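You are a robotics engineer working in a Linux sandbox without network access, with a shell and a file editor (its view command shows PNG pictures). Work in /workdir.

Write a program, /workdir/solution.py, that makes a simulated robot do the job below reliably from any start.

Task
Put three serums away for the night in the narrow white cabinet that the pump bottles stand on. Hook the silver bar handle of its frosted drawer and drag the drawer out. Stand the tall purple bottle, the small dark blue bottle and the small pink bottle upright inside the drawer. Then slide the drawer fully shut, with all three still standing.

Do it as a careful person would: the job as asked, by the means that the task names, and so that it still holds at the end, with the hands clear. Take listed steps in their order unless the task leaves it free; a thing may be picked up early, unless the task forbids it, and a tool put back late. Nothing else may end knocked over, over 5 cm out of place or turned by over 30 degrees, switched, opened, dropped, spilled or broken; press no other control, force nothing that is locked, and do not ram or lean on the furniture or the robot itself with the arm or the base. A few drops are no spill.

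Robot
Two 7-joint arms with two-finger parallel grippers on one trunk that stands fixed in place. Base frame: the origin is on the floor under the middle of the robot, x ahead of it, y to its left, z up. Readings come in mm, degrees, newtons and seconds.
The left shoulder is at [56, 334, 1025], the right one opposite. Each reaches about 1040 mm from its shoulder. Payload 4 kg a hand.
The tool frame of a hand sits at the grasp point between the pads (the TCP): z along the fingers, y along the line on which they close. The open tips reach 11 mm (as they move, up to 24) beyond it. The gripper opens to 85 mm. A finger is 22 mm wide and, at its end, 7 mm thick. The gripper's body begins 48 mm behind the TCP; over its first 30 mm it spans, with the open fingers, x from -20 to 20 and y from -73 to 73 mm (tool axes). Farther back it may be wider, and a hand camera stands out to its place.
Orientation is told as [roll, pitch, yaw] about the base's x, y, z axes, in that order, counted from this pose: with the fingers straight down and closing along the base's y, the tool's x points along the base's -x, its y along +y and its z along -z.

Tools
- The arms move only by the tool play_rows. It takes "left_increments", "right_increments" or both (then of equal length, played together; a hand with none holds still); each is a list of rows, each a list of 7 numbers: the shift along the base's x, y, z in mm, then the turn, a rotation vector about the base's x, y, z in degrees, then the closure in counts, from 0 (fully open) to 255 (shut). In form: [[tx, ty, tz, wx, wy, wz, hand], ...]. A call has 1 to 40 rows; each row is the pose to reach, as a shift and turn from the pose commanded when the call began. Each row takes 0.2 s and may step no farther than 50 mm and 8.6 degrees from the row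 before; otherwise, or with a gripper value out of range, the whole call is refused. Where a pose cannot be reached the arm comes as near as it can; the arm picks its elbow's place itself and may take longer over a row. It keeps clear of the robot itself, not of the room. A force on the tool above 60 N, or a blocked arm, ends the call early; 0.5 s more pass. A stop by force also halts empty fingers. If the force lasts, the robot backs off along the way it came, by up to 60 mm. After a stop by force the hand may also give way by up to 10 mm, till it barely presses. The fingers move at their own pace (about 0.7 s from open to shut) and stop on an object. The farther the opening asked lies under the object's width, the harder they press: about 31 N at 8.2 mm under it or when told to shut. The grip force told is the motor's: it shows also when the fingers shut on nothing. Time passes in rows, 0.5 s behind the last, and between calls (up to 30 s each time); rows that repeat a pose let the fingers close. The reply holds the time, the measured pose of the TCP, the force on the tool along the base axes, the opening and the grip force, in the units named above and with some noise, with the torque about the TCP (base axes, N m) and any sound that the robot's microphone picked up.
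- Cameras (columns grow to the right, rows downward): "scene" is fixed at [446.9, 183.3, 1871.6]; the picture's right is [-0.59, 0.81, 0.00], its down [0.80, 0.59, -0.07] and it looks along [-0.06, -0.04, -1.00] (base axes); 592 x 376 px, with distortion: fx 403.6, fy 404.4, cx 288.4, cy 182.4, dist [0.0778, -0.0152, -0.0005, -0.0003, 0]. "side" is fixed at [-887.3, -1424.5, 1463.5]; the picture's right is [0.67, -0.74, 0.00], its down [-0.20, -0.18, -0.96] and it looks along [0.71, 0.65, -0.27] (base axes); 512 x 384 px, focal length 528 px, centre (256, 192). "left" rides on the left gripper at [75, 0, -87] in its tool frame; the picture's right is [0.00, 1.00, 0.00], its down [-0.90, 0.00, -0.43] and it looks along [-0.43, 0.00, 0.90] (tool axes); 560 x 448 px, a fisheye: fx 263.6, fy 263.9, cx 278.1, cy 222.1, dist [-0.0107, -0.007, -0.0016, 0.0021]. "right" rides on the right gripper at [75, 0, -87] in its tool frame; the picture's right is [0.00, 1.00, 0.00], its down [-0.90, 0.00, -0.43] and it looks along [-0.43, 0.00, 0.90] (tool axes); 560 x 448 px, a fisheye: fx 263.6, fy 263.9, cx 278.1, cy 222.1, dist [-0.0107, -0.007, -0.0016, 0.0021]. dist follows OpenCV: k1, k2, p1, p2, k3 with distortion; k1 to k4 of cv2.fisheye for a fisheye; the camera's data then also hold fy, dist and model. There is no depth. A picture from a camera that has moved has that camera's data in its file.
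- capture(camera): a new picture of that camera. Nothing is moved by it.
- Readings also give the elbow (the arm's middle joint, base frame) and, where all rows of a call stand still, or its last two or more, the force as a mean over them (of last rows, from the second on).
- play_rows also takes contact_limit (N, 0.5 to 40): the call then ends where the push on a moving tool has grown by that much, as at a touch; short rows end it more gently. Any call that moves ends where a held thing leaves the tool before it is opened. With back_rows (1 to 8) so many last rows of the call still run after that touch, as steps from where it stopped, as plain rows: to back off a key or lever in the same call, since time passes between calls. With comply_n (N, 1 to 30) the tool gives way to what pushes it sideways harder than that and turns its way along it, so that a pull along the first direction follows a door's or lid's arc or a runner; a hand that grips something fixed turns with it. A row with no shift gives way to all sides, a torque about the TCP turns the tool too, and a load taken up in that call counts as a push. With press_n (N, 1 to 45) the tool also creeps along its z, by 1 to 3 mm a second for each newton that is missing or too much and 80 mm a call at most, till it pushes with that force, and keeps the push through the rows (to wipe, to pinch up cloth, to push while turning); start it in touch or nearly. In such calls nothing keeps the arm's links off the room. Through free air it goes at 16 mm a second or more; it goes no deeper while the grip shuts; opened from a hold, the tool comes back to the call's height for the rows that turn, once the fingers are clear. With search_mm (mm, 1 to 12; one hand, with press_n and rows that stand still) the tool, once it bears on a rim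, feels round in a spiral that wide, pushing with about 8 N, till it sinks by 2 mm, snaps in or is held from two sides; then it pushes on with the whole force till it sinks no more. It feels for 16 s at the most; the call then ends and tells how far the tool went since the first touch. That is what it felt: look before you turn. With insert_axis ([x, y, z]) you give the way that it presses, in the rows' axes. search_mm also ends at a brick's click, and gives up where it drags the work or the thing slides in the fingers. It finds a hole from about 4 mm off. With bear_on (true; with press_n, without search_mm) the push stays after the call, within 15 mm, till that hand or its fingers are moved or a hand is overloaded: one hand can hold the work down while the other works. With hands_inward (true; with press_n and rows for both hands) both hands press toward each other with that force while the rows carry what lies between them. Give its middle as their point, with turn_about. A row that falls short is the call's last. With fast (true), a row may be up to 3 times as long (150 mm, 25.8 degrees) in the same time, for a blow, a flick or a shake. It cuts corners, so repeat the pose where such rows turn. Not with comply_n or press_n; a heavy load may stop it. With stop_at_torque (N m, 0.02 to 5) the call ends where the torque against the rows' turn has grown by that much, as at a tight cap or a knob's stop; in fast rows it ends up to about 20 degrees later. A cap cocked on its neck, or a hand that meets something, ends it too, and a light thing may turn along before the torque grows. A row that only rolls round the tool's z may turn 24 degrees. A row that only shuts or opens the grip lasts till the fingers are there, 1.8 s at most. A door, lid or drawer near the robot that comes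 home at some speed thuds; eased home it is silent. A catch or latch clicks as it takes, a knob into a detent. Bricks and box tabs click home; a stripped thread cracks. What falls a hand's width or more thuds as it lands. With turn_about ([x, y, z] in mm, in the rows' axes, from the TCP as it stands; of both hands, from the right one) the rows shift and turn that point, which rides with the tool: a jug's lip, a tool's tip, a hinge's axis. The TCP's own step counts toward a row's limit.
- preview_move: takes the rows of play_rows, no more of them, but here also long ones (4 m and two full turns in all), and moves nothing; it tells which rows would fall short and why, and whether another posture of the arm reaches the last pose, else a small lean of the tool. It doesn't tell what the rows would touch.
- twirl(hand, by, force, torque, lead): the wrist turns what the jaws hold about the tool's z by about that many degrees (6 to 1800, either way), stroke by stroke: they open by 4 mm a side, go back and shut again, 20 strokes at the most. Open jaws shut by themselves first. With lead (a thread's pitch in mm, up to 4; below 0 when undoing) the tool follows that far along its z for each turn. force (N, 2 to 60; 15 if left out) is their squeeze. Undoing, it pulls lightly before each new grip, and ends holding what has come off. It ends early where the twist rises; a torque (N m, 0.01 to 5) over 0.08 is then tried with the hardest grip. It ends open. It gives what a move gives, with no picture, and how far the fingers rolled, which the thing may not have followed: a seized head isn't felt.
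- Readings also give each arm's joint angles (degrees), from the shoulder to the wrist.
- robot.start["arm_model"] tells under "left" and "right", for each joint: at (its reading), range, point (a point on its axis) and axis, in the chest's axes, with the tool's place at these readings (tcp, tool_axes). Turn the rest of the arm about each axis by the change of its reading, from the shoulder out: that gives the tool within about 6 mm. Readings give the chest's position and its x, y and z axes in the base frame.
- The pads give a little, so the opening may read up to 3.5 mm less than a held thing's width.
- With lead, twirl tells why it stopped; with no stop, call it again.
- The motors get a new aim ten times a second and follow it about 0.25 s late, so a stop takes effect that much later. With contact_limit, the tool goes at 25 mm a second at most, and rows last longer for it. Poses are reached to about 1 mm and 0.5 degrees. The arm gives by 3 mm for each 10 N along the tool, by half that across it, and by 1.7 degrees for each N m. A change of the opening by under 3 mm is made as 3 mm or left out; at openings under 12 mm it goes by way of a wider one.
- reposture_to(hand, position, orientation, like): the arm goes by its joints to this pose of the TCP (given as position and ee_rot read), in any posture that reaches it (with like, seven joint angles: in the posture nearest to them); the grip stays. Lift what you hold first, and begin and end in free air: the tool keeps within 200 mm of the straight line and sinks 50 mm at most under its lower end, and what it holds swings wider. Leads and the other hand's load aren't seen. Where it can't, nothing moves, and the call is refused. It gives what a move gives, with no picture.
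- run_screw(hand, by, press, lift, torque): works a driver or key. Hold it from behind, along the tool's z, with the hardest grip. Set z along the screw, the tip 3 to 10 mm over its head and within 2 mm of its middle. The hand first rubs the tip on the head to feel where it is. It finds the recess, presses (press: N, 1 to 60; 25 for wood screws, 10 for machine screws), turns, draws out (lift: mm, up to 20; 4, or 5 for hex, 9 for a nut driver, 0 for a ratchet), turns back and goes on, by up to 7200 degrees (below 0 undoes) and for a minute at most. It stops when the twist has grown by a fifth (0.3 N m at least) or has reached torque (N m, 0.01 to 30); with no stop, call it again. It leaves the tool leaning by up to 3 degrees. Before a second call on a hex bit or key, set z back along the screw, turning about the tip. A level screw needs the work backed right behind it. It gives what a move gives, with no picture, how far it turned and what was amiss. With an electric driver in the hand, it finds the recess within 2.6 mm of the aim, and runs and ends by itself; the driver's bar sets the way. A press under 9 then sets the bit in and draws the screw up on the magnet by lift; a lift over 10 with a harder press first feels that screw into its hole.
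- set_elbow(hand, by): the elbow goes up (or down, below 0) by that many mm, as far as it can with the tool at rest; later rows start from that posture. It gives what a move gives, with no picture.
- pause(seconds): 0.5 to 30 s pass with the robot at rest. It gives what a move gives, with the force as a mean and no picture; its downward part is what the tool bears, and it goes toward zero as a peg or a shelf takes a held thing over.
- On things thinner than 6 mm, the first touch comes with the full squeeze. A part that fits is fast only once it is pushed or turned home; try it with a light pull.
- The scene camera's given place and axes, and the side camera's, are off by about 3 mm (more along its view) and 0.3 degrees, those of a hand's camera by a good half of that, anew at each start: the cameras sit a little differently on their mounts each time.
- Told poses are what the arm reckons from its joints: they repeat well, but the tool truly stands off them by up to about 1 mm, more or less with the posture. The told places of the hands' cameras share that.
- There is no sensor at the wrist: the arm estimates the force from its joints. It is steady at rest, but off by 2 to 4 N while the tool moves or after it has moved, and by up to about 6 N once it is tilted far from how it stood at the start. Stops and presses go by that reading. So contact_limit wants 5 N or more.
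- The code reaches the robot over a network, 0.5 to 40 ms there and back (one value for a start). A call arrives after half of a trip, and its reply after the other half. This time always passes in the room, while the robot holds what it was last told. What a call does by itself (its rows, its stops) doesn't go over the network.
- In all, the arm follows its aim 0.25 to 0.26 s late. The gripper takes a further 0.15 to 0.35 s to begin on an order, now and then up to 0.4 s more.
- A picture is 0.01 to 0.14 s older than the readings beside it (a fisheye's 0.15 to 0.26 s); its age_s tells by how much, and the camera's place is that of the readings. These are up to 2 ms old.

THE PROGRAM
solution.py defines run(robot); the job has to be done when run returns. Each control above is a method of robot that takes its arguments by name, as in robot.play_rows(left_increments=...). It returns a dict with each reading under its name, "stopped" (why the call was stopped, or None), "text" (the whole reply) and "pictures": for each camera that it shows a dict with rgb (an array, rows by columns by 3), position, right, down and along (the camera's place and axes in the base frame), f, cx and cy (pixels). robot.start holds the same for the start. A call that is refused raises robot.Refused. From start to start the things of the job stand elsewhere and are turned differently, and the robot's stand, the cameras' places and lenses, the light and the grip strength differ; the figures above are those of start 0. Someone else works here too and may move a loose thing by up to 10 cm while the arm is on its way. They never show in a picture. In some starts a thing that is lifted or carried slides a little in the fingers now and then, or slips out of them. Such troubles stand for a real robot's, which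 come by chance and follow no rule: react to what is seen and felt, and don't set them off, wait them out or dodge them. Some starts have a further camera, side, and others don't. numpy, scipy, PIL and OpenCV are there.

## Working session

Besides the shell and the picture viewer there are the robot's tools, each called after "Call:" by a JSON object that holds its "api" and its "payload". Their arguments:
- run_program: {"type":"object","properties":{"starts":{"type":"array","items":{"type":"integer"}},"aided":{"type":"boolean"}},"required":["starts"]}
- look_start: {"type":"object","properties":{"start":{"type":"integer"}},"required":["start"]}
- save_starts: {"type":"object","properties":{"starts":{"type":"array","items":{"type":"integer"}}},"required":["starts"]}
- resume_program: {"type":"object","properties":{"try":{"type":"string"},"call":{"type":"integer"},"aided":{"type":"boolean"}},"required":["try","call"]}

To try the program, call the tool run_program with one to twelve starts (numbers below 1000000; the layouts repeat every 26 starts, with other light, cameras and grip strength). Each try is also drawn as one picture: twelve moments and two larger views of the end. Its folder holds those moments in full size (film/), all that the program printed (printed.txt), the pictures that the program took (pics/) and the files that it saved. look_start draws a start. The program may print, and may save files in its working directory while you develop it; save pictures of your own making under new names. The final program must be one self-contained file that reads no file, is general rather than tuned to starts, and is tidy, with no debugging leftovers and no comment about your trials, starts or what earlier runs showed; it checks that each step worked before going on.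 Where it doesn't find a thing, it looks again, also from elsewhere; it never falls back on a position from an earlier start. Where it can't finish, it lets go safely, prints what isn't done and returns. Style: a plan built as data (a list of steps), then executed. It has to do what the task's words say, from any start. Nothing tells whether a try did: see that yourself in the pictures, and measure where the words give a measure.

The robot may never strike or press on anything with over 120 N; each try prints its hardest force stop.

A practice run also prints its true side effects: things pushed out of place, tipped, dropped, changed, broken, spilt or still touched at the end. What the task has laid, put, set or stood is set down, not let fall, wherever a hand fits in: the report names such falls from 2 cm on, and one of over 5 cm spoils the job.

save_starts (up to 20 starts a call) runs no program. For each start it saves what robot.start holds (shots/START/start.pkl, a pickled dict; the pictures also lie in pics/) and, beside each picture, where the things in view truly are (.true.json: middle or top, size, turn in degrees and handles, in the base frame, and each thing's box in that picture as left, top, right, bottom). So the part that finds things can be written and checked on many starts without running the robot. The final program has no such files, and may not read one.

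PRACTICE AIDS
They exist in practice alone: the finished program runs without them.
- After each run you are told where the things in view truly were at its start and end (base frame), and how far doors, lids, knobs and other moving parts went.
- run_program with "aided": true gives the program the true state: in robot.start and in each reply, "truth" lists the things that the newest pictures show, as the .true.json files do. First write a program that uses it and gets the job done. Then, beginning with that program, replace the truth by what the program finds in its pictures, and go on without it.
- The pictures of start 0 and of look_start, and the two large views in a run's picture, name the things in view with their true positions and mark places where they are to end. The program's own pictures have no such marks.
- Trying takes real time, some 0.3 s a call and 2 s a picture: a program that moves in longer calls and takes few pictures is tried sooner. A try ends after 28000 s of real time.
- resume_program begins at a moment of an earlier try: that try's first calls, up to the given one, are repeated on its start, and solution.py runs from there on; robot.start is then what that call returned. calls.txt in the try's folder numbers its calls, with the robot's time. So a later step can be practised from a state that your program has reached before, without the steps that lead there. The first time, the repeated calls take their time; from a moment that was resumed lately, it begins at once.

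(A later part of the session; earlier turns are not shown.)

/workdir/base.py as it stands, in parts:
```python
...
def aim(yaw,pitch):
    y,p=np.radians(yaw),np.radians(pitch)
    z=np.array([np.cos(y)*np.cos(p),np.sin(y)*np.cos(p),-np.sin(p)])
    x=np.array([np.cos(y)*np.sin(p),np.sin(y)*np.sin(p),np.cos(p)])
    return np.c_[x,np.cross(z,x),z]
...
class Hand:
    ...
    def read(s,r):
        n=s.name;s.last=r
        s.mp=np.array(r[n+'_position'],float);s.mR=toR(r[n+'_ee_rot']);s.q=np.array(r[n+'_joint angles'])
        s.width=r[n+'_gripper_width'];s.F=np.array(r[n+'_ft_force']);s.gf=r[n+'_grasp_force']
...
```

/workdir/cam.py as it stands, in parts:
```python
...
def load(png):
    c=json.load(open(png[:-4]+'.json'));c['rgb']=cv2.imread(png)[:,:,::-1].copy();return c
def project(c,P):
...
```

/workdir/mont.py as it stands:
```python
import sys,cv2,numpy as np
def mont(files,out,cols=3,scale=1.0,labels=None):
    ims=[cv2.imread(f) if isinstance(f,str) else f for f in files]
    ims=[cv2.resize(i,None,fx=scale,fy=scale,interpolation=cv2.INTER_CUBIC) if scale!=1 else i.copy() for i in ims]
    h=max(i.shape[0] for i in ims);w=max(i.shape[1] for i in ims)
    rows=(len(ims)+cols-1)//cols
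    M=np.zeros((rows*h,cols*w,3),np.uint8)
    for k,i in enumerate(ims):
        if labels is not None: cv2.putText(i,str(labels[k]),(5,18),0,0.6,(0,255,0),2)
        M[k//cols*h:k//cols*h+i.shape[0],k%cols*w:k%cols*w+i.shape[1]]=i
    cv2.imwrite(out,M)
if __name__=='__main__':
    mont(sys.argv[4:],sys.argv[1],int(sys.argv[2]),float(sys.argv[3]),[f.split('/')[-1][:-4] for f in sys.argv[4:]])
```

```bash
cd /workdir; cat > plan0.py <<'E'
import numpy as np,pickle
from base import aim,rot
def box_points(x,y,z,step=9):
    g=[np.linspace(lo,hi,int(np.ceil((hi-lo)/step))+1) for lo,hi in (x,y,z)]
    P=np.stack(np.meshgrid(*g,indexing='ij'),-1);inner=np.zeros(P.shape[:3],bool);inner[1:-1,1:-1,1:-1]=True
    return P[~inner]
def hand_points(w):
    h=w/2
    side=[box_points((-11,11),(h,h+8),(0,22)),box_points((-11,11),(h,h+14),(-18,0))]
    for z in np.arange(-20,-95,-8.):
        out=np.interp(-z,[20,25,78,95],[h+22,h+27,max(65,h+31),60])
        side.append(box_points((-19,19),(h+4 if z>-48 else 0,out),(z,z)))
    side=np.vstack(side)
    t=np.radians(np.arange(0,360,15))
    rings=[np.c_[r*np.cos(t),r*np.sin(t),np.full(len(t),z)] for z,r in [(z,np.interp(-z,[95,240,300,360],[38,38,48,48])) for z in np.arange(-95,-360,-12.)]]
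    return np.vstack([side,side*[1,-1,1],*rings,box_points((-54,-33),(-17,17),(-122,-85)),box_points((38,98),(-14,14),(-118,-85)),box_points((36,80),(-45,45),(-164,-143))])
def boxes(s):
    B=[(13,500,-178,178,0,900),(24-s,46-s,-143,143,590,856),(-6-s,26-s,-131,131,649,661),(40-s,13,127,135,590,702),(40-s,13,-135,-127,590,702),(238-s,400-s,-127,127,590,785),(40-s,13,-127,127,590,603)]
    return np.array(B,float).reshape(-1,3,2)
def clear(P,Bx,C):
    d=np.maximum(np.maximum(Bx[:,:,0]-P[:,None],P[:,None]-Bx[:,:,1]),0);m=np.sqrt((d*d).sum(-1).min())
    if len(C):
        r=np.maximum(np.hypot(P[:,None,0]-C[:,0],P[:,None,1]-C[:,1])-C[:,2],0);v=np.maximum(P[:,None,2]-C[:,3],0)
        m=min(m,np.sqrt((r*r+v*v).min()))
    return m
if __name__=='__main__':
    full=pickle.load(open('tmp/full.pkl','rb'));from cam import A,B
    spec={164:('purple',37,112),109:('blue',30,69),116:('pink',30,76)}
    for s in sorted(full):
        h,L=full[s];h=np.array(h)
        sh={n:np.array([(np.array([60,y,0])-h)@A,(np.array([60,y,0])-h)@B,1025]) for n,y in (('L',335),('R',-335))}
        rest=list(L);out=f'{s:2d} '
        for key in (164,109,116):
            t=[u for u in rest if u[3]==key][0];rest.remove(t);n,dia,gz=spec[key]
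            C=np.array([(u[0],u[1],u[2]/2,900+u[3]+(11 if u[2]>33 else 7)) for u in rest]);H=hand_points(dia+20)
            out+=f'| {n} ({t[0]:3.0f},{t[1]:4.0f}) '
            for arm in 'LR':
                res=[]
                for pitch in (45,40,35,30,25,20,15):
                    best=(-1,0)
                    for yaw in range(-130,90,5):
                        R=aim(yaw,pitch);p=np.array([t[0],t[1],900+gz])-4*R[:,2]
                        D=np.linalg.norm(p-309.5*R[:,2]-sh[arm])
                        if not 330<D<712: continue
                        c=clear(p+H@R.T,boxes(330),C)
                        if c>best[0]: best=(c,yaw)
                    res.append((pitch,)+best)
                ok=[r for r in res if r[1]>=12] or [max(res,key=lambda r:r[1])]
                out+=f'{arm}:p{ok[0][0]} c{ok[0][1]:2.0f} y{ok[0][2]:4d} '
        print(out)
E
time python3 plan0.py
```

```text
 0 | purple ( 64, 104) L:p45 c32 y -85 R:p45 c18 y -60 | blue ( 70,  46) L:p45 c48 y -45 R:p45 c48 y -45 | pink ( 98,-155) L:p45 c55 y -60 R:p45 c55 y -50 
 1 | purple ( 82, 106) L:p45 c91 y -65 R:p45 c91 y -55 | blue (142,  -5) L:p15 c10 y-100 R:p15 c 9 y -60 | pink ( 97, -45) L:p45 c55 y -90 R:p45 c55 y -55 
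 2 | purple ( 93, 146) L:p45 c39 y -65 R:p45 c35 y -35 | blue ( 70,  59) L:p45 c48 y -25 R:p45 c48 y -25 | pink ( 89,-130) L:p30 c57 y -70 R:p35 c57 y -40 
 3 | purple ( 47,-117) L:p45 c74 y -55 R:p45 c91 y -25 | blue (145,  -5) L:p35 c12 y -10 R:p40 c18 y  -5 | pink ( 87,  98) L:p45 c55 y-130 R:p45 c55 y -45 
 4 | purple (107, 138) L:p45 c91 y -70 R:p45 c87 y -20 | blue (102,  -6) L:p45 c25 y -80 R:p45 c15 y -35 | pink ( 83, -70) L:p45 c55 y -75 R:p45 c55 y -40 
 5 | purple (103, -64) L:p45 c24 y -15 R:p45 c24 y -15 | blue ( 36,  -5) L:p45 c48 y -25 R:p45 c48 y -25 | pink (125, 108) L:p45 c21 y -20 R:p45 c21 y -20 
 6 | purple ( 40, -81) L:p45 c62 y -45 R:p45 c62 y -45 | blue (142,  -5) L:p45 c48 y -25 R:p40 c49 y -20 | pink (105,-147) L:p35 c57 y -80 R:p35 c57 y -40 
 7 | purple ( 51, 154) L:p45 c61 y -80 R:p45 c46 y -50 | blue ( 70,  64) L:p45 c48 y -45 R:p45 c48 y -45 | pink (109, -18) L:p45 c55 y -35 R:p45 c55 y -35 
 8 | purple ( 93, -57) L:p45 c13 y -30 R:p45 c13 y -25 | blue (136,  -5) L:p45 c43 y -15 R:p40 c49 y  -5 | pink (149, 112) L:p45 c55 y-110 R:p45 c55 y -10 
 9 | purple (141,  60) L:p45 c28 y -90 R:p40 c12 y -25 | blue (127,  -5) L:p45 c48 y -25 R:p45 c42 y -15 | pink ( 39,-107) L:p45 c55 y -95 R:p45 c55 y -55 
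10 | purple ( 97, 148) L:p45 c51 y -60 R:p45 c49 y -35 | blue ( 70,  46) L:p45 c48 y -25 R:p45 c48 y -25 | pink (152, -47) L:p45 c29 y -30 R:p35 c31 y -25 
11 | purple (102, 140) L:p45 c54 y -35 R:p40 c49 y -20 | blue ( 28,  -5) L:p45 c39 y -15 R:p45 c39 y -15 | pink ( 94, -22) L:p15 c12 y -10 R:p15 c12 y -10 
12 | purple ( 80, 112) L:p45 c53 y -45 R:p45 c40 y -20 | blue ( 33,  -6) L:p45 c48 y -45 R:p45 c48 y -45 | pink (112, -48) L:p45 c15 y -15 R:p35 c28 y   0 
13 | purple ( 57,-129) L:p35 c57 y -60 R:p45 c91 y -10 | blue (136,  -5) L:p45 c17 y -90 R:p45 c16 y -10 | pink ( 35,  66) L:p45 c55 y-130 R:p45 c55 y -75 
14 | purple (122, -48) L:p40 c 8 y -25 R:p35 c18 y   0 | blue ( 37,  -5) L:p45 c48 y -25 R:p45 c48 y -25 | pink ( 30,-142) L:p45 c55 y -80 R:p45 c55 y -55 
15 | purple ( 47, 158) L:p45 c91 y-130 R:p45 c91 y -70 | blue (141,  -5) L:p45 c48 y -25 R:p45 c48 y -25 | pink (136,-151) L:p25 c58 y -80 R:p35 c57 y -40 
16 | purple ( 64, -60) L:p45 c14 y -35 R:p40 c17 y -25 | blue (110,  -6) L:p45 c48 y -25 R:p35 c50 y -20 | pink ( 82,-140) L:p35 c57 y -75 R:p30 c57 y -35 
17 | purple (104, -15) L:p45 c22 y -65 R:p40 c12 y -40 | blue ( 70,  47) L:p45 c48 y -25 R:p45 c48 y -25 | pink ( 25, -74) L:p45 c55 y-120 R:p45 c55 y -65 
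18 | purple ( 75, -68) L:p45 c18 y -35 R:p45 c22 y   0 | blue ( 70,  47) L:p45 c48 y -45 R:p45 c48 y -45 | pink (128, -13) L:p45 c38 y -20 R:p40 c49 y   0 
19 | purple ( 88, 112) L:p45 c43 y -45 R:p45 c30 y -10 | blue ( 30,  -6) L:p45 c48 y -45 R:p45 c48 y -45 | pink ( 93,-110) L:p40 c29 y -50 R:p30 c46 y -15 
20 | purple (121,  70) L:p45 c47 y -80 R:p45 c27 y -45 | blue (133,  -6) L:p45 c48 y -45 R:p45 c48 y -45 | pink ( 81,-117) L:p45 c55 y-110 R:p45 c55 y -60 
21 | purple ( 68,  52) L:p45 c 9 y -25 R:p45 c 9 y -25 | blue ( 29,  -5) L:p45 c48 y -25 R:p45 c48 y -25 | pink ( 93, 117) L:p45 c42 y -40 R:p45 c42 y -40 
22 | purple ( 43, -50) L:p45 c23 y -35 R:p45 c39 y  15 | blue (108,  -5) L:p45 c31 y -15 R:p45 c40 y   0 | pink (146,  80) L:p45 c42 y -40 R:p40 c37 y -30 
23 | purple (156, -98) L:p25 c 8 y -50 R:p20 c14 y -10 | blue (131,  -5) L:p45 c 0 y -90 R:p40 c 0 y -25 | pink (120,  41) L:p45 c55 y -35 R:p45 c55 y -25 
24 | purple (120, 140) L:p45 c43 y -50 R:p45 c31 y -25 | blue ( 70,  37) L:p45 c48 y -40 R:p45 c48 y -40 | pink (155,-114) L:p15 c 8 y -50 R:p15 c12 y -10 
real	0m21.556s
user	0m18.118s
sys	0m3.290s
```

```bash
cd /workdir; cat > tmp/p1.py <<'E'
import sys;sys.path.insert(0,'.')
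from plan0 import *
full=pickle.load(open('tmp/full.pkl','rb'));from cam import A,B
spec={164:('purple',37,112),109:('blue',30,69),116:('pink',30,76)}
for s,key,gone in ((24,116,(164,109)),(23,164,()),(23,164,(109,116)),(15,116,(164,109)),(11,116,(164,109)),(14,164,()),(21,164,())):
    h,L=full[s];h=np.array(h)
    sh={n:np.array([(np.array([60,y,0])-h)@A,(np.array([60,y,0])-h)@B,1025]) for n,y in (('L',335),('R',-335))}
    t=[u for u in L if u[3]==key][0];rest=[u for u in L if u is not t and u[3] not in gone];n,dia,gz=spec[key]
    C=np.array([(u[0],u[1],u[2]/2,900+u[3]+(11 if u[2]>33 else 7)) for u in rest]);H=hand_points(dia+16)
    for arm in 'LR':
        out=f'{s} {n} {arm} '
        for pitch in (45,40,35,30,25,20,15):
            best=(-1,0)
            for yaw in range(-130,90,5):
                R=aim(yaw,pitch);p=np.array([t[0],t[1],900+gz])-6*R[:,2]
                D=np.linalg.norm(p-309.5*R[:,2]-sh[arm])
                if not 330<D<720: continue
                c=clear(p+H@R.T,boxes(330),C)
                if c>best[0]: best=(c,yaw)
            out+=f'p{pitch} c{best[0]:2.0f} y{best[1]:4d} |'
        print(out)
# slots
for dia,gz in ((30,69),(30,76),(37,112)):
  H=hand_points(dia+16)
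  for pitch in (15,20,25,30,35,40,45):
    out=f'{dia} {gz} p{pitch} '
    for a,b in ((112,-98),(135,-98),(165,-98),(112,-60),(112,-30),(135,0),(190,90),(195,0),(85,90)):
        best=(-1,0)
        for yaw in range(-130,-45,5):
            R=aim(yaw,pitch);p=np.array([a-330,b,603+gz])-6*R[:,2]
            c=clear(p+H@R.T,boxes(330),np.zeros((0,4)))
            if c>best[0]: best=(c,yaw)
        out+=f'({a},{b}) c{best[0]:2.0f} y{best[1]:4d} |'
    print(out)
E
python3 tmp/p1.py
```

```text
24 pink L p45 c-1 y   0 |p40 c-1 y   0 |p35 c-1 y   0 |p30 c 8 y -55 |p25 c10 y -50 |p20 c10 y -50 |p15 c11 y -50 |
24 pink R p45 c-1 y   0 |p40 c-1 y   0 |p35 c-1 y   0 |p30 c-1 y   0 |p25 c11 y -15 |p20 c13 y -10 |p15 c16 y  -5 |
23 purple L p45 c-1 y   0 |p40 c-1 y   0 |p35 c-1 y   0 |p30 c13 y -50 |p25 c 8 y -50 |p20 c 3 y -50 |p15 c 0 y -90 |
23 purple R p45 c-1 y   0 |p40 c-1 y   0 |p35 c-1 y   0 |p30 c-1 y   0 |p25 c11 y -15 |p20 c21 y  -5 |p15 c25 y   0 |
23 purple L p45 c-1 y   0 |p40 c-1 y   0 |p35 c-1 y   0 |p30 c62 y -50 |p25 c73 y -40 |p20 c76 y -35 |p15 c76 y -35 |
23 purple R p45 c-1 y   0 |p40 c-1 y   0 |p35 c-1 y   0 |p30 c-1 y   0 |p25 c81 y -15 |p20 c83 y -10 |p15 c83 y -10 |
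15 pink L p45 c-1 y   0 |p40 c-1 y   0 |p35 c-1 y   0 |p30 c58 y -75 |p25 c59 y -85 |p20 c56 y -85 |p15 c47 y -85 |
15 pink R p45 c-1 y   0 |p40 c-1 y   0 |p35 c58 y -45 |p30 c58 y -50 |p25 c59 y -55 |p20 c56 y -60 |p15 c47 y -60 |
11 pink L p45 c 6 y -20 |p40 c11 y -15 |p35 c13 y -10 |p30 c14 y -10 |p25 c14 y -10 |p20 c14 y -10 |p15 c14 y -10 |
11 pink R p45 c-1 y   0 |p40 c12 y -10 |p35 c13 y -10 |p30 c14 y -10 |p25 c14 y -10 |p20 c14 y  20 |p15 c14 y  20 |
14 purple L p45 c 7 y -30 |p40 c11 y -25 |p35 c 5 y -75 |p30 c 4 y -80 |p25 c 0 y-110 |p20 c 0 y-110 |p15 c 0 y-115 |
14 purple R p45 c-1 y   0 |p40 c17 y  -5 |p35 c17 y   0 |p30 c13 y   0 |p25 c 7 y  -5 |p20 c 3 y  -5 |p15 c 0 y -55 |
21 purple L p45 c12 y -25 |p40 c11 y -25 |p35 c11 y -25 |p30 c11 y -25 |p25 c10 y -25 |p20 c10 y -25 |p15 c10 y -25 |
21 purple R p45 c12 y -25 |p40 c11 y -25 |p35 c11 y -25 |p30 c11 y -25 |p25 c10 y -25 |p20 c10 y -25 |p15 c10 y -25 |
30 69 p15 (112,-98) c 1 y -90 |(135,-98) c 1 y -90 |(165,-98) c 1 y -90 |(112,-60) c 0 y-130 |(112,-30) c 0 y-130 |(135,0) c 0 y-130 |(190,90) c 0 y-130 |(195,0) c 0 y-130 |(85,90) c 0 y-130 |
30 69 p20 (112,-98) c 8 y -95 |(135,-98) c10 y -90 |(165,-98) c 9 y -90 |(112,-60) c 2 y-110 |(112,-30) c 0 y-130 |(135,0) c 0 y-130 |(190,90) c 0 y-130 |(195,0) c 0 y-130 |(85,90) c 0 y-130 |
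30 69 p25 (112,-98) c 7 y -95 |(135,-98) c10 y -90 |(165,-98) c 9 y -90 |(112,-60) c17 y-110 |(112,-30) c 8 y-115 |(135,0) c 0 y-130 |(190,90) c 0 y-130 |(195,0) c 0 y-130 |(85,90) c 0 y-130 |
30 69 p30 (112,-98) c 7 y -95 |(135,-98) c10 y -90 |(165,-98) c 9 y -90 |(112,-60) c20 y-105 |(112,-30) c19 y-110 |(135,0) c 0 y-130 |(190,90) c 0 y-130 |(195,0) c 2 y -55 |(85,90) c 0 y-130 |
30 69 p35 (112,-98) c 7 y -95 |(135,-98) c10 y -90 |(165,-98) c 9 y -90 |(112,-60) c24 y-110 |(112,-30) c24 y-110 |(135,0) c 0 y-130 |(190,90) c 0 y-130 |(195,0) c 3 y -55 |(85,90) c 0 y-130 |
30 69 p40 (112,-98) c 6 y -95 |(135,-98) c10 y -90 |(165,-98) c 9 y -90 |(112,-60) c24 y-115 |(112,-30) c24 y-115 |(135,0) c 7 y-115 |(190,90) c 0 y-130 |(195,0) c 6 y -60 |(85,90) c 0 y-130 |
30 69 p45 (112,-98) c 6 y -95 |(135,-98) c10 y -90 |(165,-98) c 9 y -90 |(112,-60) c25 y-120 |(112,-30) c25 y-120 |(135,0) c16 y-110 |(190,90) c 0 y-130 |(195,0) c 4 y -60 |(85,90) c 0 y-130 |
30 76 p15 (112,-98) c 2 y -90 |(135,-98) c 2 y -90 |(165,-98) c 2 y -90 |(112,-60) c 0 y-130 |(112,-30) c 0 y-130 |(135,0) c 0 y-130 |(190,90) c 0 y-130 |(195,0) c 0 y-130 |(85,90) c 0 y-130 |
30 76 p20 (112,-98) c 8 y -95 |(135,-98) c10 y -90 |(165,-98) c 9 y -90 |(112,-60) c 9 y-110 |(112,-30) c 0 y-115 |(135,0) c 0 y-130 |(190,90) c 0 y-130 |(195,0) c 0 y-130 |(85,90) c 0 y-130 |
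30 76 p25 (112,-98) c 7 y -95 |(135,-98) c10 y -90 |(165,-98) c 9 y -90 |(112,-60) c21 y-105 |(112,-30) c12 y-110 |(135,0) c 0 y-130 |(190,90) c 0 y-130 |(195,0) c 3 y -55 |(85,90) c 0 y-130 |
30 76 p30 (112,-98) c 7 y -95 |(135,-98) c10 y -90 |(165,-98) c 9 y -90 |(112,-60) c20 y-105 |(112,-30) c22 y-110 |(135,0) c 0 y-130 |(190,90) c 0 y-130 |(195,0) c 2 y -55 |(85,90) c 0 y-130 |
30 76 p35 (112,-98) c 7 y -95 |(135,-98) c10 y -90 |(165,-98) c 9 y -90 |(112,-60) c24 y-110 |(112,-30) c24 y-110 |(135,0) c 3 y-115 |(190,90) c 0 y-130 |(195,0) c 6 y -60 |(85,90) c 0 y-130 |
30 76 p40 (112,-98) c 6 y -95 |(135,-98) c10 y -90 |(165,-98) c 9 y -90 |(112,-60) c26 y-115 |(112,-30) c26 y-115 |(135,0) c11 y-110 |(190,90) c 0 y-130 |(195,0) c 6 y -60 |(85,90) c 0 y-130 |
30 76 p45 (112,-98) c 6 y -95 |(135,-98) c10 y -90 |(165,-98) c 9 y -90 |(112,-60) c27 y-120 |(112,-30) c27 y-120 |(135,0) c20 y -90 |(190,90) c 0 y-130 |(195,0) c 4 y -55 |(85,90) c 0 y-130 |
37 112 p15 (112,-98) c10 y-100 |(135,-98) c15 y -90 |(165,-98) c13 y -85 |(112,-60) c21 y-105 |(112,-30) c18 y-110 |(135,0) c 0 y-130 |(190,90) c 1 y -75 |(195,0) c 2 y -55 |(85,90) c 1 y-130 |
37 112 p20 (112,-98) c10 y-100 |(135,-98) c16 y -90 |(165,-98) c13 y -85 |(112,-60) c20 y-105 |(112,-30) c22 y-110 |(135,0) c 4 y-110 |(190,90) c 4 y -70 |(195,0) c 4 y -55 |(85,90) c 0 y-130 |
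37 112 p25 (112,-98) c11 y-100 |(135,-98) c16 y -90 |(165,-98) c13 y -85 |(112,-60) c23 y-110 |(112,-30) c23 y-110 |(135,0) c12 y-110 |(190,90) c 7 y -65 |(195,0) c 4 y -65 |(85,90) c 0 y-130 |
37 112 p30 (112,-98) c11 y-100 |(135,-98) c16 y -90 |(165,-98) c13 y -85 |(112,-60) c22 y-115 |(112,-30) c23 y-115 |(135,0) c21 y -90 |(190,90) c 8 y -60 |(195,0) c 3 y -60 |(85,90) c 0 y-130 |
37 112 p35 (112,-98) c11 y-100 |(135,-98) c15 y -90 |(165,-98) c13 y -85 |(112,-60) c24 y-115 |(112,-30) c24 y-115 |(135,0) c29 y -95 |(190,90) c 9 y -55 |(195,0) c 3 y -60 |(85,90) c 0 y-130 |
37 112 p40 (112,-98) c10 y-100 |(135,-98) c15 y -90 |(165,-98) c13 y -85 |(112,-60) c26 y-125 |(112,-30) c26 y-125 |(135,0) c29 y -95 |(190,90) c 9 y -50 |(195,0) c 4 y -55 |(85,90) c 0 y-130 |
37 112 p45 (112,-98) c10 y-100 |(135,-98) c14 y -90 |(165,-98) c12 y -85 |(112,-60) c27 y-125 |(112,-30) c27 y-125 |(135,0) c29 y -95 |(190,90) c 9 y -50 |(195,0) c 4 y -50 |(85,90) c 0 y-130 |
```

```bash
cd /workdir; cat > tmp/p2.py <<'E'
import sys;sys.path.insert(0,'.')
from plan0 import *
Bx=boxes(330)
def poses(dia,gz,pitch):
    H=hand_points(dia+14);out=[]
    t=np.radians(np.arange(0,360,20));body=np.c_[dia/2*np.cos(t),dia/2*np.sin(t),0*t]
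    for a in range(70,221,10):
        for b in range(-100,106,10):
            for yaw in range(-125,-54,10):
                R=aim(yaw,pitch);c0=np.array([a-330,b,603+gz]);P=np.vstack([c0-6*R[:,2]+H@R.T,c0+body]);P=P[P[:,2]<900]
                c=clear(P,Bx,np.zeros((0,4)))
                if c>=10: out.append((a,b,yaw,c,P[P[:,2]<810]))
    return out
import itertools
for pitch in (30,40):
    S=poses(30,69,pitch);P=poses(37,112,pitch)
    def table(X,Y,r,top):
        ys=sorted({(u[0],u[1]) for u in Y});T=np.zeros((len(X),len(ys)));Yc=np.array(ys,float)-[330,0]
        for i,u in enumerate(X):
            Q=u[4];rr=np.maximum(np.hypot(Q[:,None,0]-Yc[:,0],Q[:,None,1]-Yc[:,1])-r,0);v=np.maximum(Q[:,None,2]-top,0)
            T[i]=np.minimum(np.sqrt((rr*rr+v*v).min(0)),u[3])
        return ys,T
    ps,SP=table(S,P,18.5,778);ss,SS=table(S,S,15,726);_,PS=table(P,S,15,726)
    si=np.array([ss.index((u[0],u[1])) for u in S]);pi=np.array([ps.index((u[0],u[1])) for u in P])
    res=[]
    for ip in range(len(ps)):
        for i1 in range(len(ss)):
            c1=SP[si==i1,ip].max()
            if c1<12: continue
            c2=np.zeros(len(ss));np.maximum.at(c2,si,np.minimum(SP[:,ip],SS[:,i1]))
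            cp=np.minimum(PS[pi==ip],PS[pi==ip,i1][:,None]).max(0)
            v=np.minimum(np.minimum(c2,cp),c1);i2=v.argmax();res.append((v[i2],ps[ip],ss[i1],ss[i2],c1,c2[i2],cp[i2]))
    res.sort(reverse=True);print(pitch,len(S),len(P))
    for r in res[:12]: print(r[1:4],np.round([r[0],*r[4:]]))
E
time python3 tmp/p2.py
```

```text
30 114 421
((120, -100), (100, -20), (190, -20)) [ 4. 15.  9.  4.]
((160, -100), (100, -20), (190, -20)) [ 3. 15.  9.  3.]
((130, -100), (100, -20), (190, -20)) [ 3. 15.  9.  3.]
((150, -100), (100, -20), (190, -20)) [ 2. 15.  9.  2.]
((140, -100), (100, -20), (190, -20)) [ 2. 15.  9.  2.]
((180, -70), (100, -50), (170, -30)) [ 2. 12.  8.  2.]
((160, -100), (180, -20), (100, -20)) [ 2. 15.  2.  4.]
((150, -100), (180, -20), (100, -20)) [ 2. 15.  2.  3.]
((140, -100), (180, -20), (100, -20)) [ 2. 15.  2.  2.]
((130, -100), (180, -20), (100, -20)) [ 2. 15.  2.  3.]
((120, -100), (180, -20), (100, -20)) [ 2. 15.  2.  4.]
((160, -100), (110, -20), (190, -20)) [ 2. 15.  2.  3.]
40 165 518
((100, 90), (120, -80), (140, -40)) [12. 17. 12. 12.]
((100, 90), (110, -80), (140, -40)) [12. 17. 12. 12.]
((100, 90), (100, -80), (140, -40)) [12. 15. 12. 12.]
((170, -90), (100, -30), (170, -10)) [12. 15. 12. 13.]
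((100, 90), (150, -90), (140, -40)) [11. 15. 11. 12.]
((100, 90), (130, -80), (140, -40)) [11. 19. 11. 12.]
((100, -90), (170, -40), (100, 0)) [11. 19. 14. 11.]
((180, -90), (110, -40), (170, -10)) [11. 25. 12. 11.]
((180, -90), (100, -30), (170, -10)) [11. 15. 12. 11.]
((180, -90), (100, -40), (160, -20)) [11. 15. 13. 11.]
((180, -80), (100, -30), (160, -10)) [11. 15. 11. 12.]
((160, -100), (160, -50), (100, -10)) [11. 17. 14. 11.]
real	0m9.357s
user	0m8.600s
sys	0m0.927s
```

```bash
cd /workdir; ls runs/005_start5/pics runs/004_start4/pics | grep png | tr '\n' ' '
```

```text
000_left.png 000_right.png 000_scene.png 000_side.png 011_right.png 012_left.png 015_right.png 016_left.png 018_right.png 019_left.png 021_left.png 024_left.png 028_left.png 030_left.png 031_scene.png 032_side.png 034_left.png 036_left.png 038_left.png 041_left.png 000_left.png 000_right.png 000_scene.png 000_side.png 012_right.png 013_left.png 015_left.png 018_right.png 019_left.png 021_left.png 024_left.png 028_left.png 030_left.png 031_scene.png 032_side.png 035_left.png 037_left.png 040_left.png 042_left.png 044_left.png 
```

```bash
cd /workdir; python3 - <<'E'
import pickle,cv2,numpy as np
from cam import *
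from mont import mont
from plan0 import boxes
full=pickle.load(open('tmp/full.pkl','rb'));h=np.array(full[4][0]);h[2]=0
def wire(im,c,Bx,sc):
    for bx in Bx:
        for ax in range(3):
            o=[i for i in range(3) if i!=ax]
            for i in (0,1):
                for j in (0,1):
                    P=np.zeros((20,3));P[:,ax]=np.linspace(*bx[ax],20);P[:,o[0]]=bx[o[0]][i];P[:,o[1]]=bx[o[1]][j]
                    u=(project(c,h+P[:,:1]*A+P[:,1:2]*B+P[:,2:]*Z)+.5)*sc-.5
                    cv2.polylines(im,[np.round(u*4).astype(np.int32)],False,(0,200,0),1,cv2.LINE_AA,2)
ims=[]
for n in ('035_left','037_left','040_left','042_left'):
    c=load(f'runs/004_start4/pics/{n}.png');im=cv2.resize(c['rgb'][:,:,::-1],None,fx=1.6,fy=1.6,interpolation=cv2.INTER_CUBIC)
    wire(im,c,boxes(330)[[1,3,4,5]],1.6);ims.append(im)
mont(ims,'tmp/m.png',2)
E
```

```text
Traceback (most recent call last):
  File "<stdin>", line 17, in <module>
  File "/workdir/cam.py", line 3, in load
    c=json.load(open(png[:-4]+'.json'));c['rgb']=cv2.imread(png)[:,:,::-1].copy();return c
                ~~~~^^^^^^^^^^^^^^^^^^
FileNotFoundError: [Errno 2] No such file or directory: 'runs/004_start4/pics/035_left.json'
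```

View /workdir/tmp/m.png

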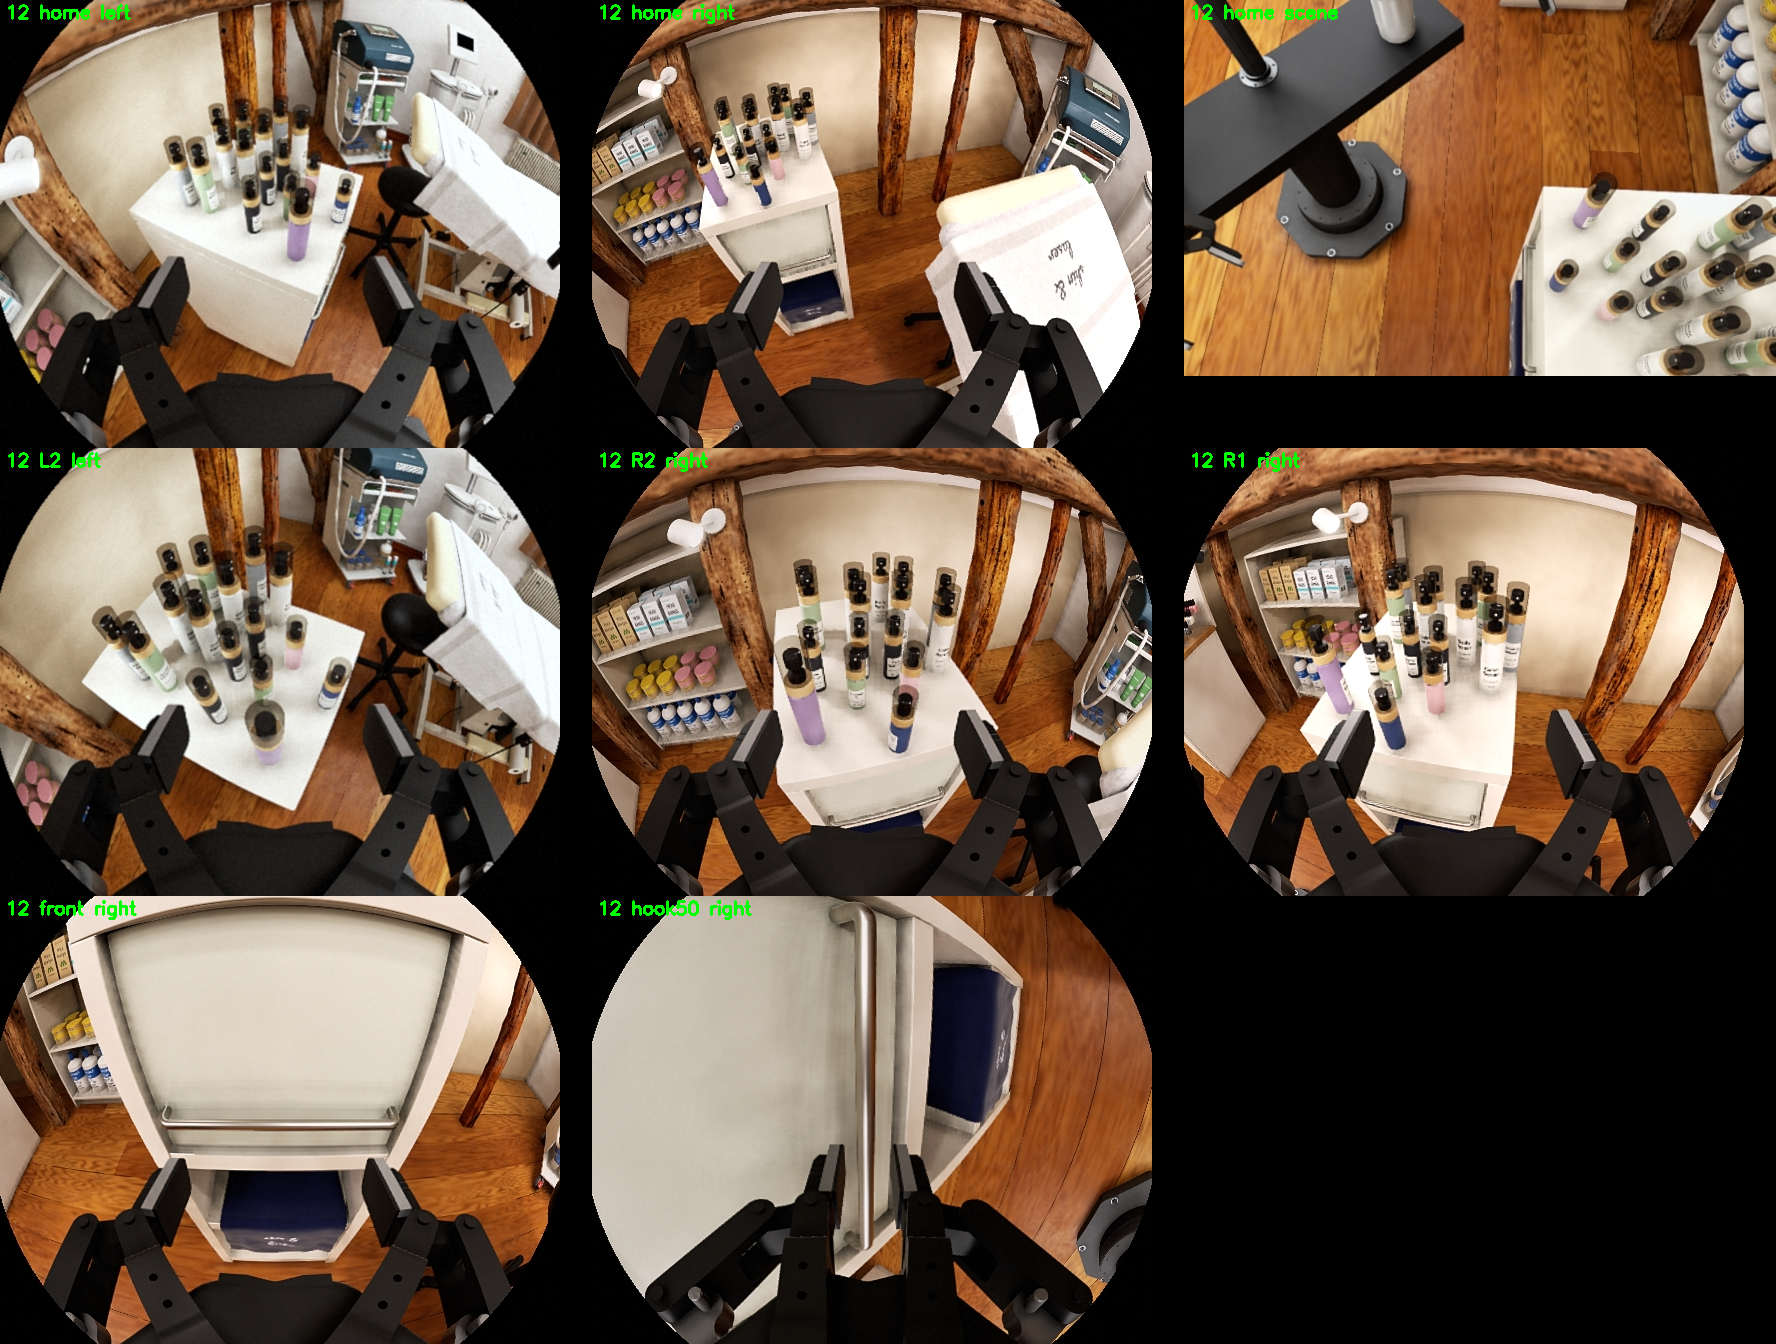

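```bash
cd /workdir; cat > wire.py <<'E'
import pickle,cv2,numpy as np
from cam import *
def wire(im,c,Bx,sc,h,col=(0,200,0)):
    for bx in Bx:
        for ax in range(3):
            o=[i for i in range(3) if i!=ax]
            for i in (0,1):
                for j in (0,1):
                    P=np.zeros((20,3));P[:,ax]=np.linspace(*bx[ax],20);P[:,o[0]]=bx[o[0]][i];P[:,o[1]]=bx[o[1]][j]
                    u=(project(c,h+P[:,:1]*A+P[:,1:2]*B+P[:,2:]*Z)+.5)*sc-.5
                    cv2.polylines(im,[np.round(u*4).astype(np.int32)],False,col,1,cv2.LINE_AA,2)
E
python3 - <<'E'
from wire import *
from mont import mont
from plan0 import boxes
full=pickle.load(open('tmp/full.pkl','rb'));h=np.array(full[5][0]);h[2]=0
ims=[]
for n in ('035_left','037_left','040_left','042_left'):
    c=load(f'runs/005_start5/pics/{n}.png');im=cv2.resize(c['rgb'][:,:,::-1],None,fx=1.6,fy=1.6,interpolation=cv2.INTER_CUBIC)
    wire(im,c,boxes(330)[[1,3,4,5]],1.6,h);ims.append(im)
mont(ims,'tmp/m.png',2)
E
```

```text
(no output)
```

View /workdir/tmp/m.png

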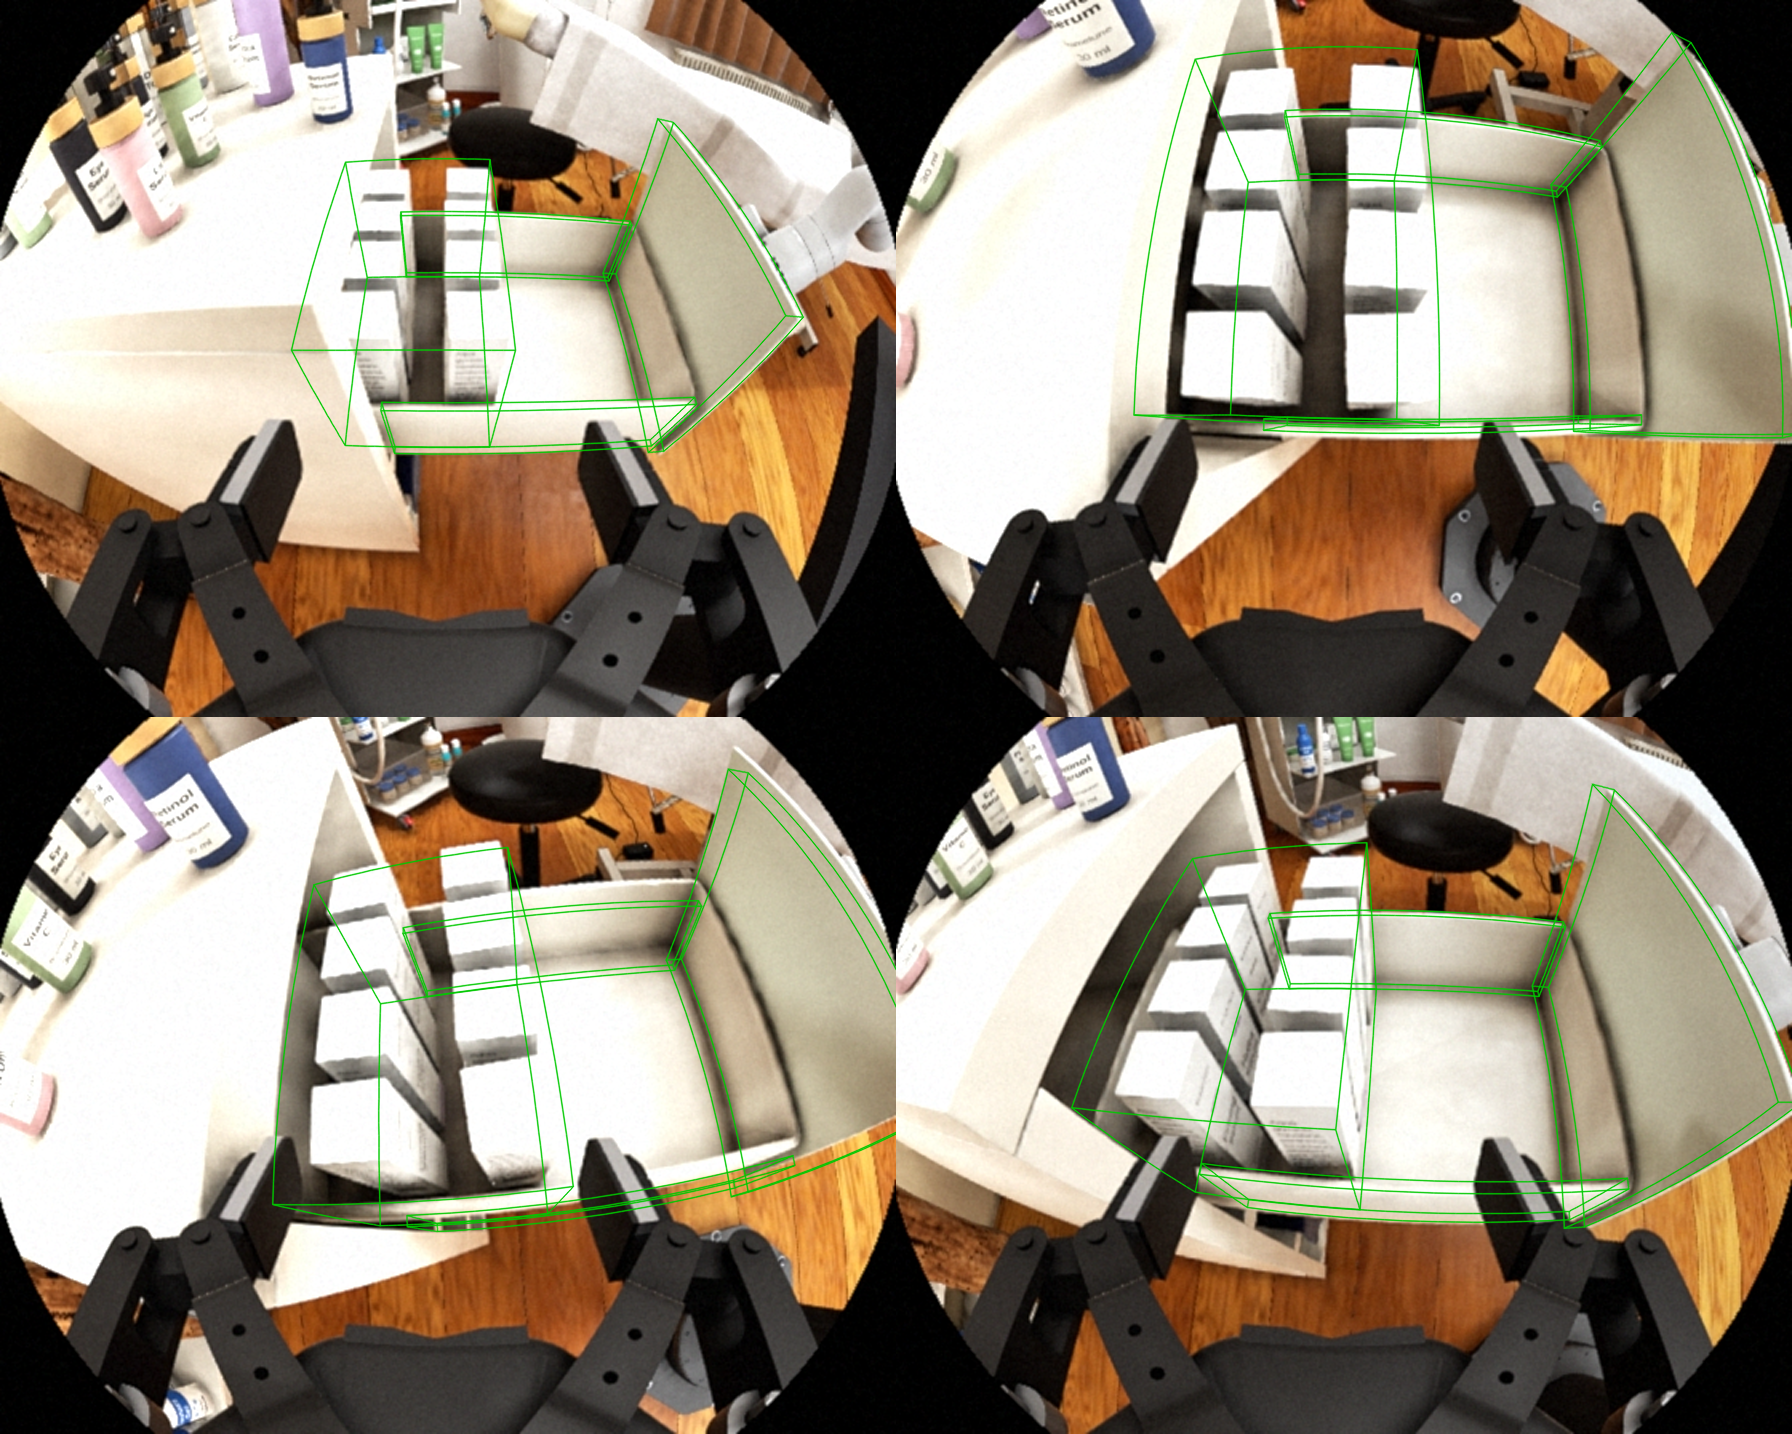

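```bash
cd /workdir; python3 - <<'E'
import re
s=open('plan0.py').read()
s=s.replace("(24-s,46-s,-143,143,590,856),","(25-s,33-s,-143,143,590,856),(33-s,47-s,-135,135,590,702),").replace("(238-s,400-s,-127,127,590,785)","(239-s,400-s,-118,118,590,785)")
open('plan0.py','w').write(s)
E
cat > tmp/p2.py <<'E'
import sys;sys.path.insert(0,'.')
from plan0 import *
Bx=boxes(330)
def poses(dia,gz,pitch):
    H=hand_points(dia+14);out=[]
    t=np.radians(np.arange(0,360,20));body=np.c_[dia/2*np.cos(t),dia/2*np.sin(t),0*t]
    for a in range(70,221,10):
        for b in range(-105,106,10):
            for yaw in range(-130,-49,8):
                R=aim(yaw,pitch);c0=np.array([a-330,b,603+gz]);P=np.vstack([c0-6*R[:,2]+H@R.T,c0+body]);P=P[P[:,2]<900]
                c=clear(P,Bx,np.zeros((0,4)))
                if c>=7: out.append((a,b,yaw,c,P[P[:,2]<810]))
    return out
def table(X,Y,r,top):
    ys=sorted({(u[0],u[1]) for u in Y});T=np.zeros((len(X),len(ys)));Yc=np.array(ys,float)-[330,0]
    for i,u in enumerate(X):
        Q=u[4];rr=np.maximum(np.hypot(Q[:,None,0]-Yc[:,0],Q[:,None,1]-Yc[:,1])-r,0);v=np.maximum(Q[:,None,2]-top,0)
        T[i]=np.minimum(np.sqrt((rr*rr+v*v).min(0)),u[3])
    return ys,T
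for pitch in (30,35,45):
    S=poses(30,71,pitch);P=poses(37,113,pitch)
    ps,SP=table(S,P,18.5,778);ss,SS=table(S,S,15,726);_,PS=table(P,S,15,726)
    si=np.array([ss.index((u[0],u[1])) for u in S]);pi=np.array([ps.index((u[0],u[1])) for u in P]);pc=np.array([u[3] for u in P])
    res=[]
    for ip in range(len(ps)):
        cp=pc[pi==ip].max()
        for i1 in range(len(ss)):
            c1=SP[si==i1,ip].max()
            if c1<8: continue
            c2=np.zeros(len(ss));np.maximum.at(c2,si,np.minimum(SP[:,ip],SS[:,i1]))
            v=np.minimum(np.minimum(c2,cp),c1);i2=v.argmax();res.append((v[i2],ps[ip],ss[i1],ss[i2],cp,c1,c2[i2]))
    res.sort(reverse=True);print(pitch,len(S),len(P))
    seen=[]
    for r in res:
        if all(np.hypot(*(np.array(r[1])-u))>25 for u in seen): seen.append(np.array(r[1]));print(r[1:4],np.round([r[0],*r[4:]]))
        if len(seen)>5: break
E
time python3 tmp/p2.py
```

```text
30 233 1027
((150, -95), (100, -45), (180, -25)) [16. 19. 16. 17.]
((100, -85), (170, -55), (100, -25)) [16. 18. 20. 16.]
((170, -75), (100, -45), (160, -25)) [14. 23. 14. 14.]
((130, -75), (190, -35), (130, -25)) [11. 32. 12. 11.]
((110, 105), (130, -85), (140, -45)) [11. 11. 14. 11.]
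((120, -105), (190, -15), (100, -25)) [10. 10. 11. 12.]
35 244 1069
((100, -85), (170, -55), (110, -25)) [17. 18. 18. 17.]
((150, -95), (100, -45), (180, -25)) [15. 19. 16. 15.]
((100, 95), (120, -85), (140, -45)) [13. 13. 14. 13.]
((170, -75), (110, -45), (170, -25)) [13. 22. 13. 13.]
((180, 95), (160, -85), (150, -45)) [11. 13. 12. 11.]
((130, -75), (180, -35), (100, -15)) [11. 32. 11. 11.]
45 482 1209
((110, -85), (170, -45), (110, -5)) [18. 19. 18. 19.]
((170, -85), (110, -45), (170, -5)) [18. 18. 18. 19.]
((140, -95), (180, -35), (100, 5)) [17. 17. 18. 17.]
((100, -55), (180, -25), (100, 15)) [16. 18. 16. 16.]
((110, 95), (110, -85), (130, -45)) [15. 18. 15. 15.]
((180, -55), (100, -25), (180, 5)) [15. 19. 15. 15.]
real	0m27.147s
user	0m25.221s
sys	0m2.116s
```

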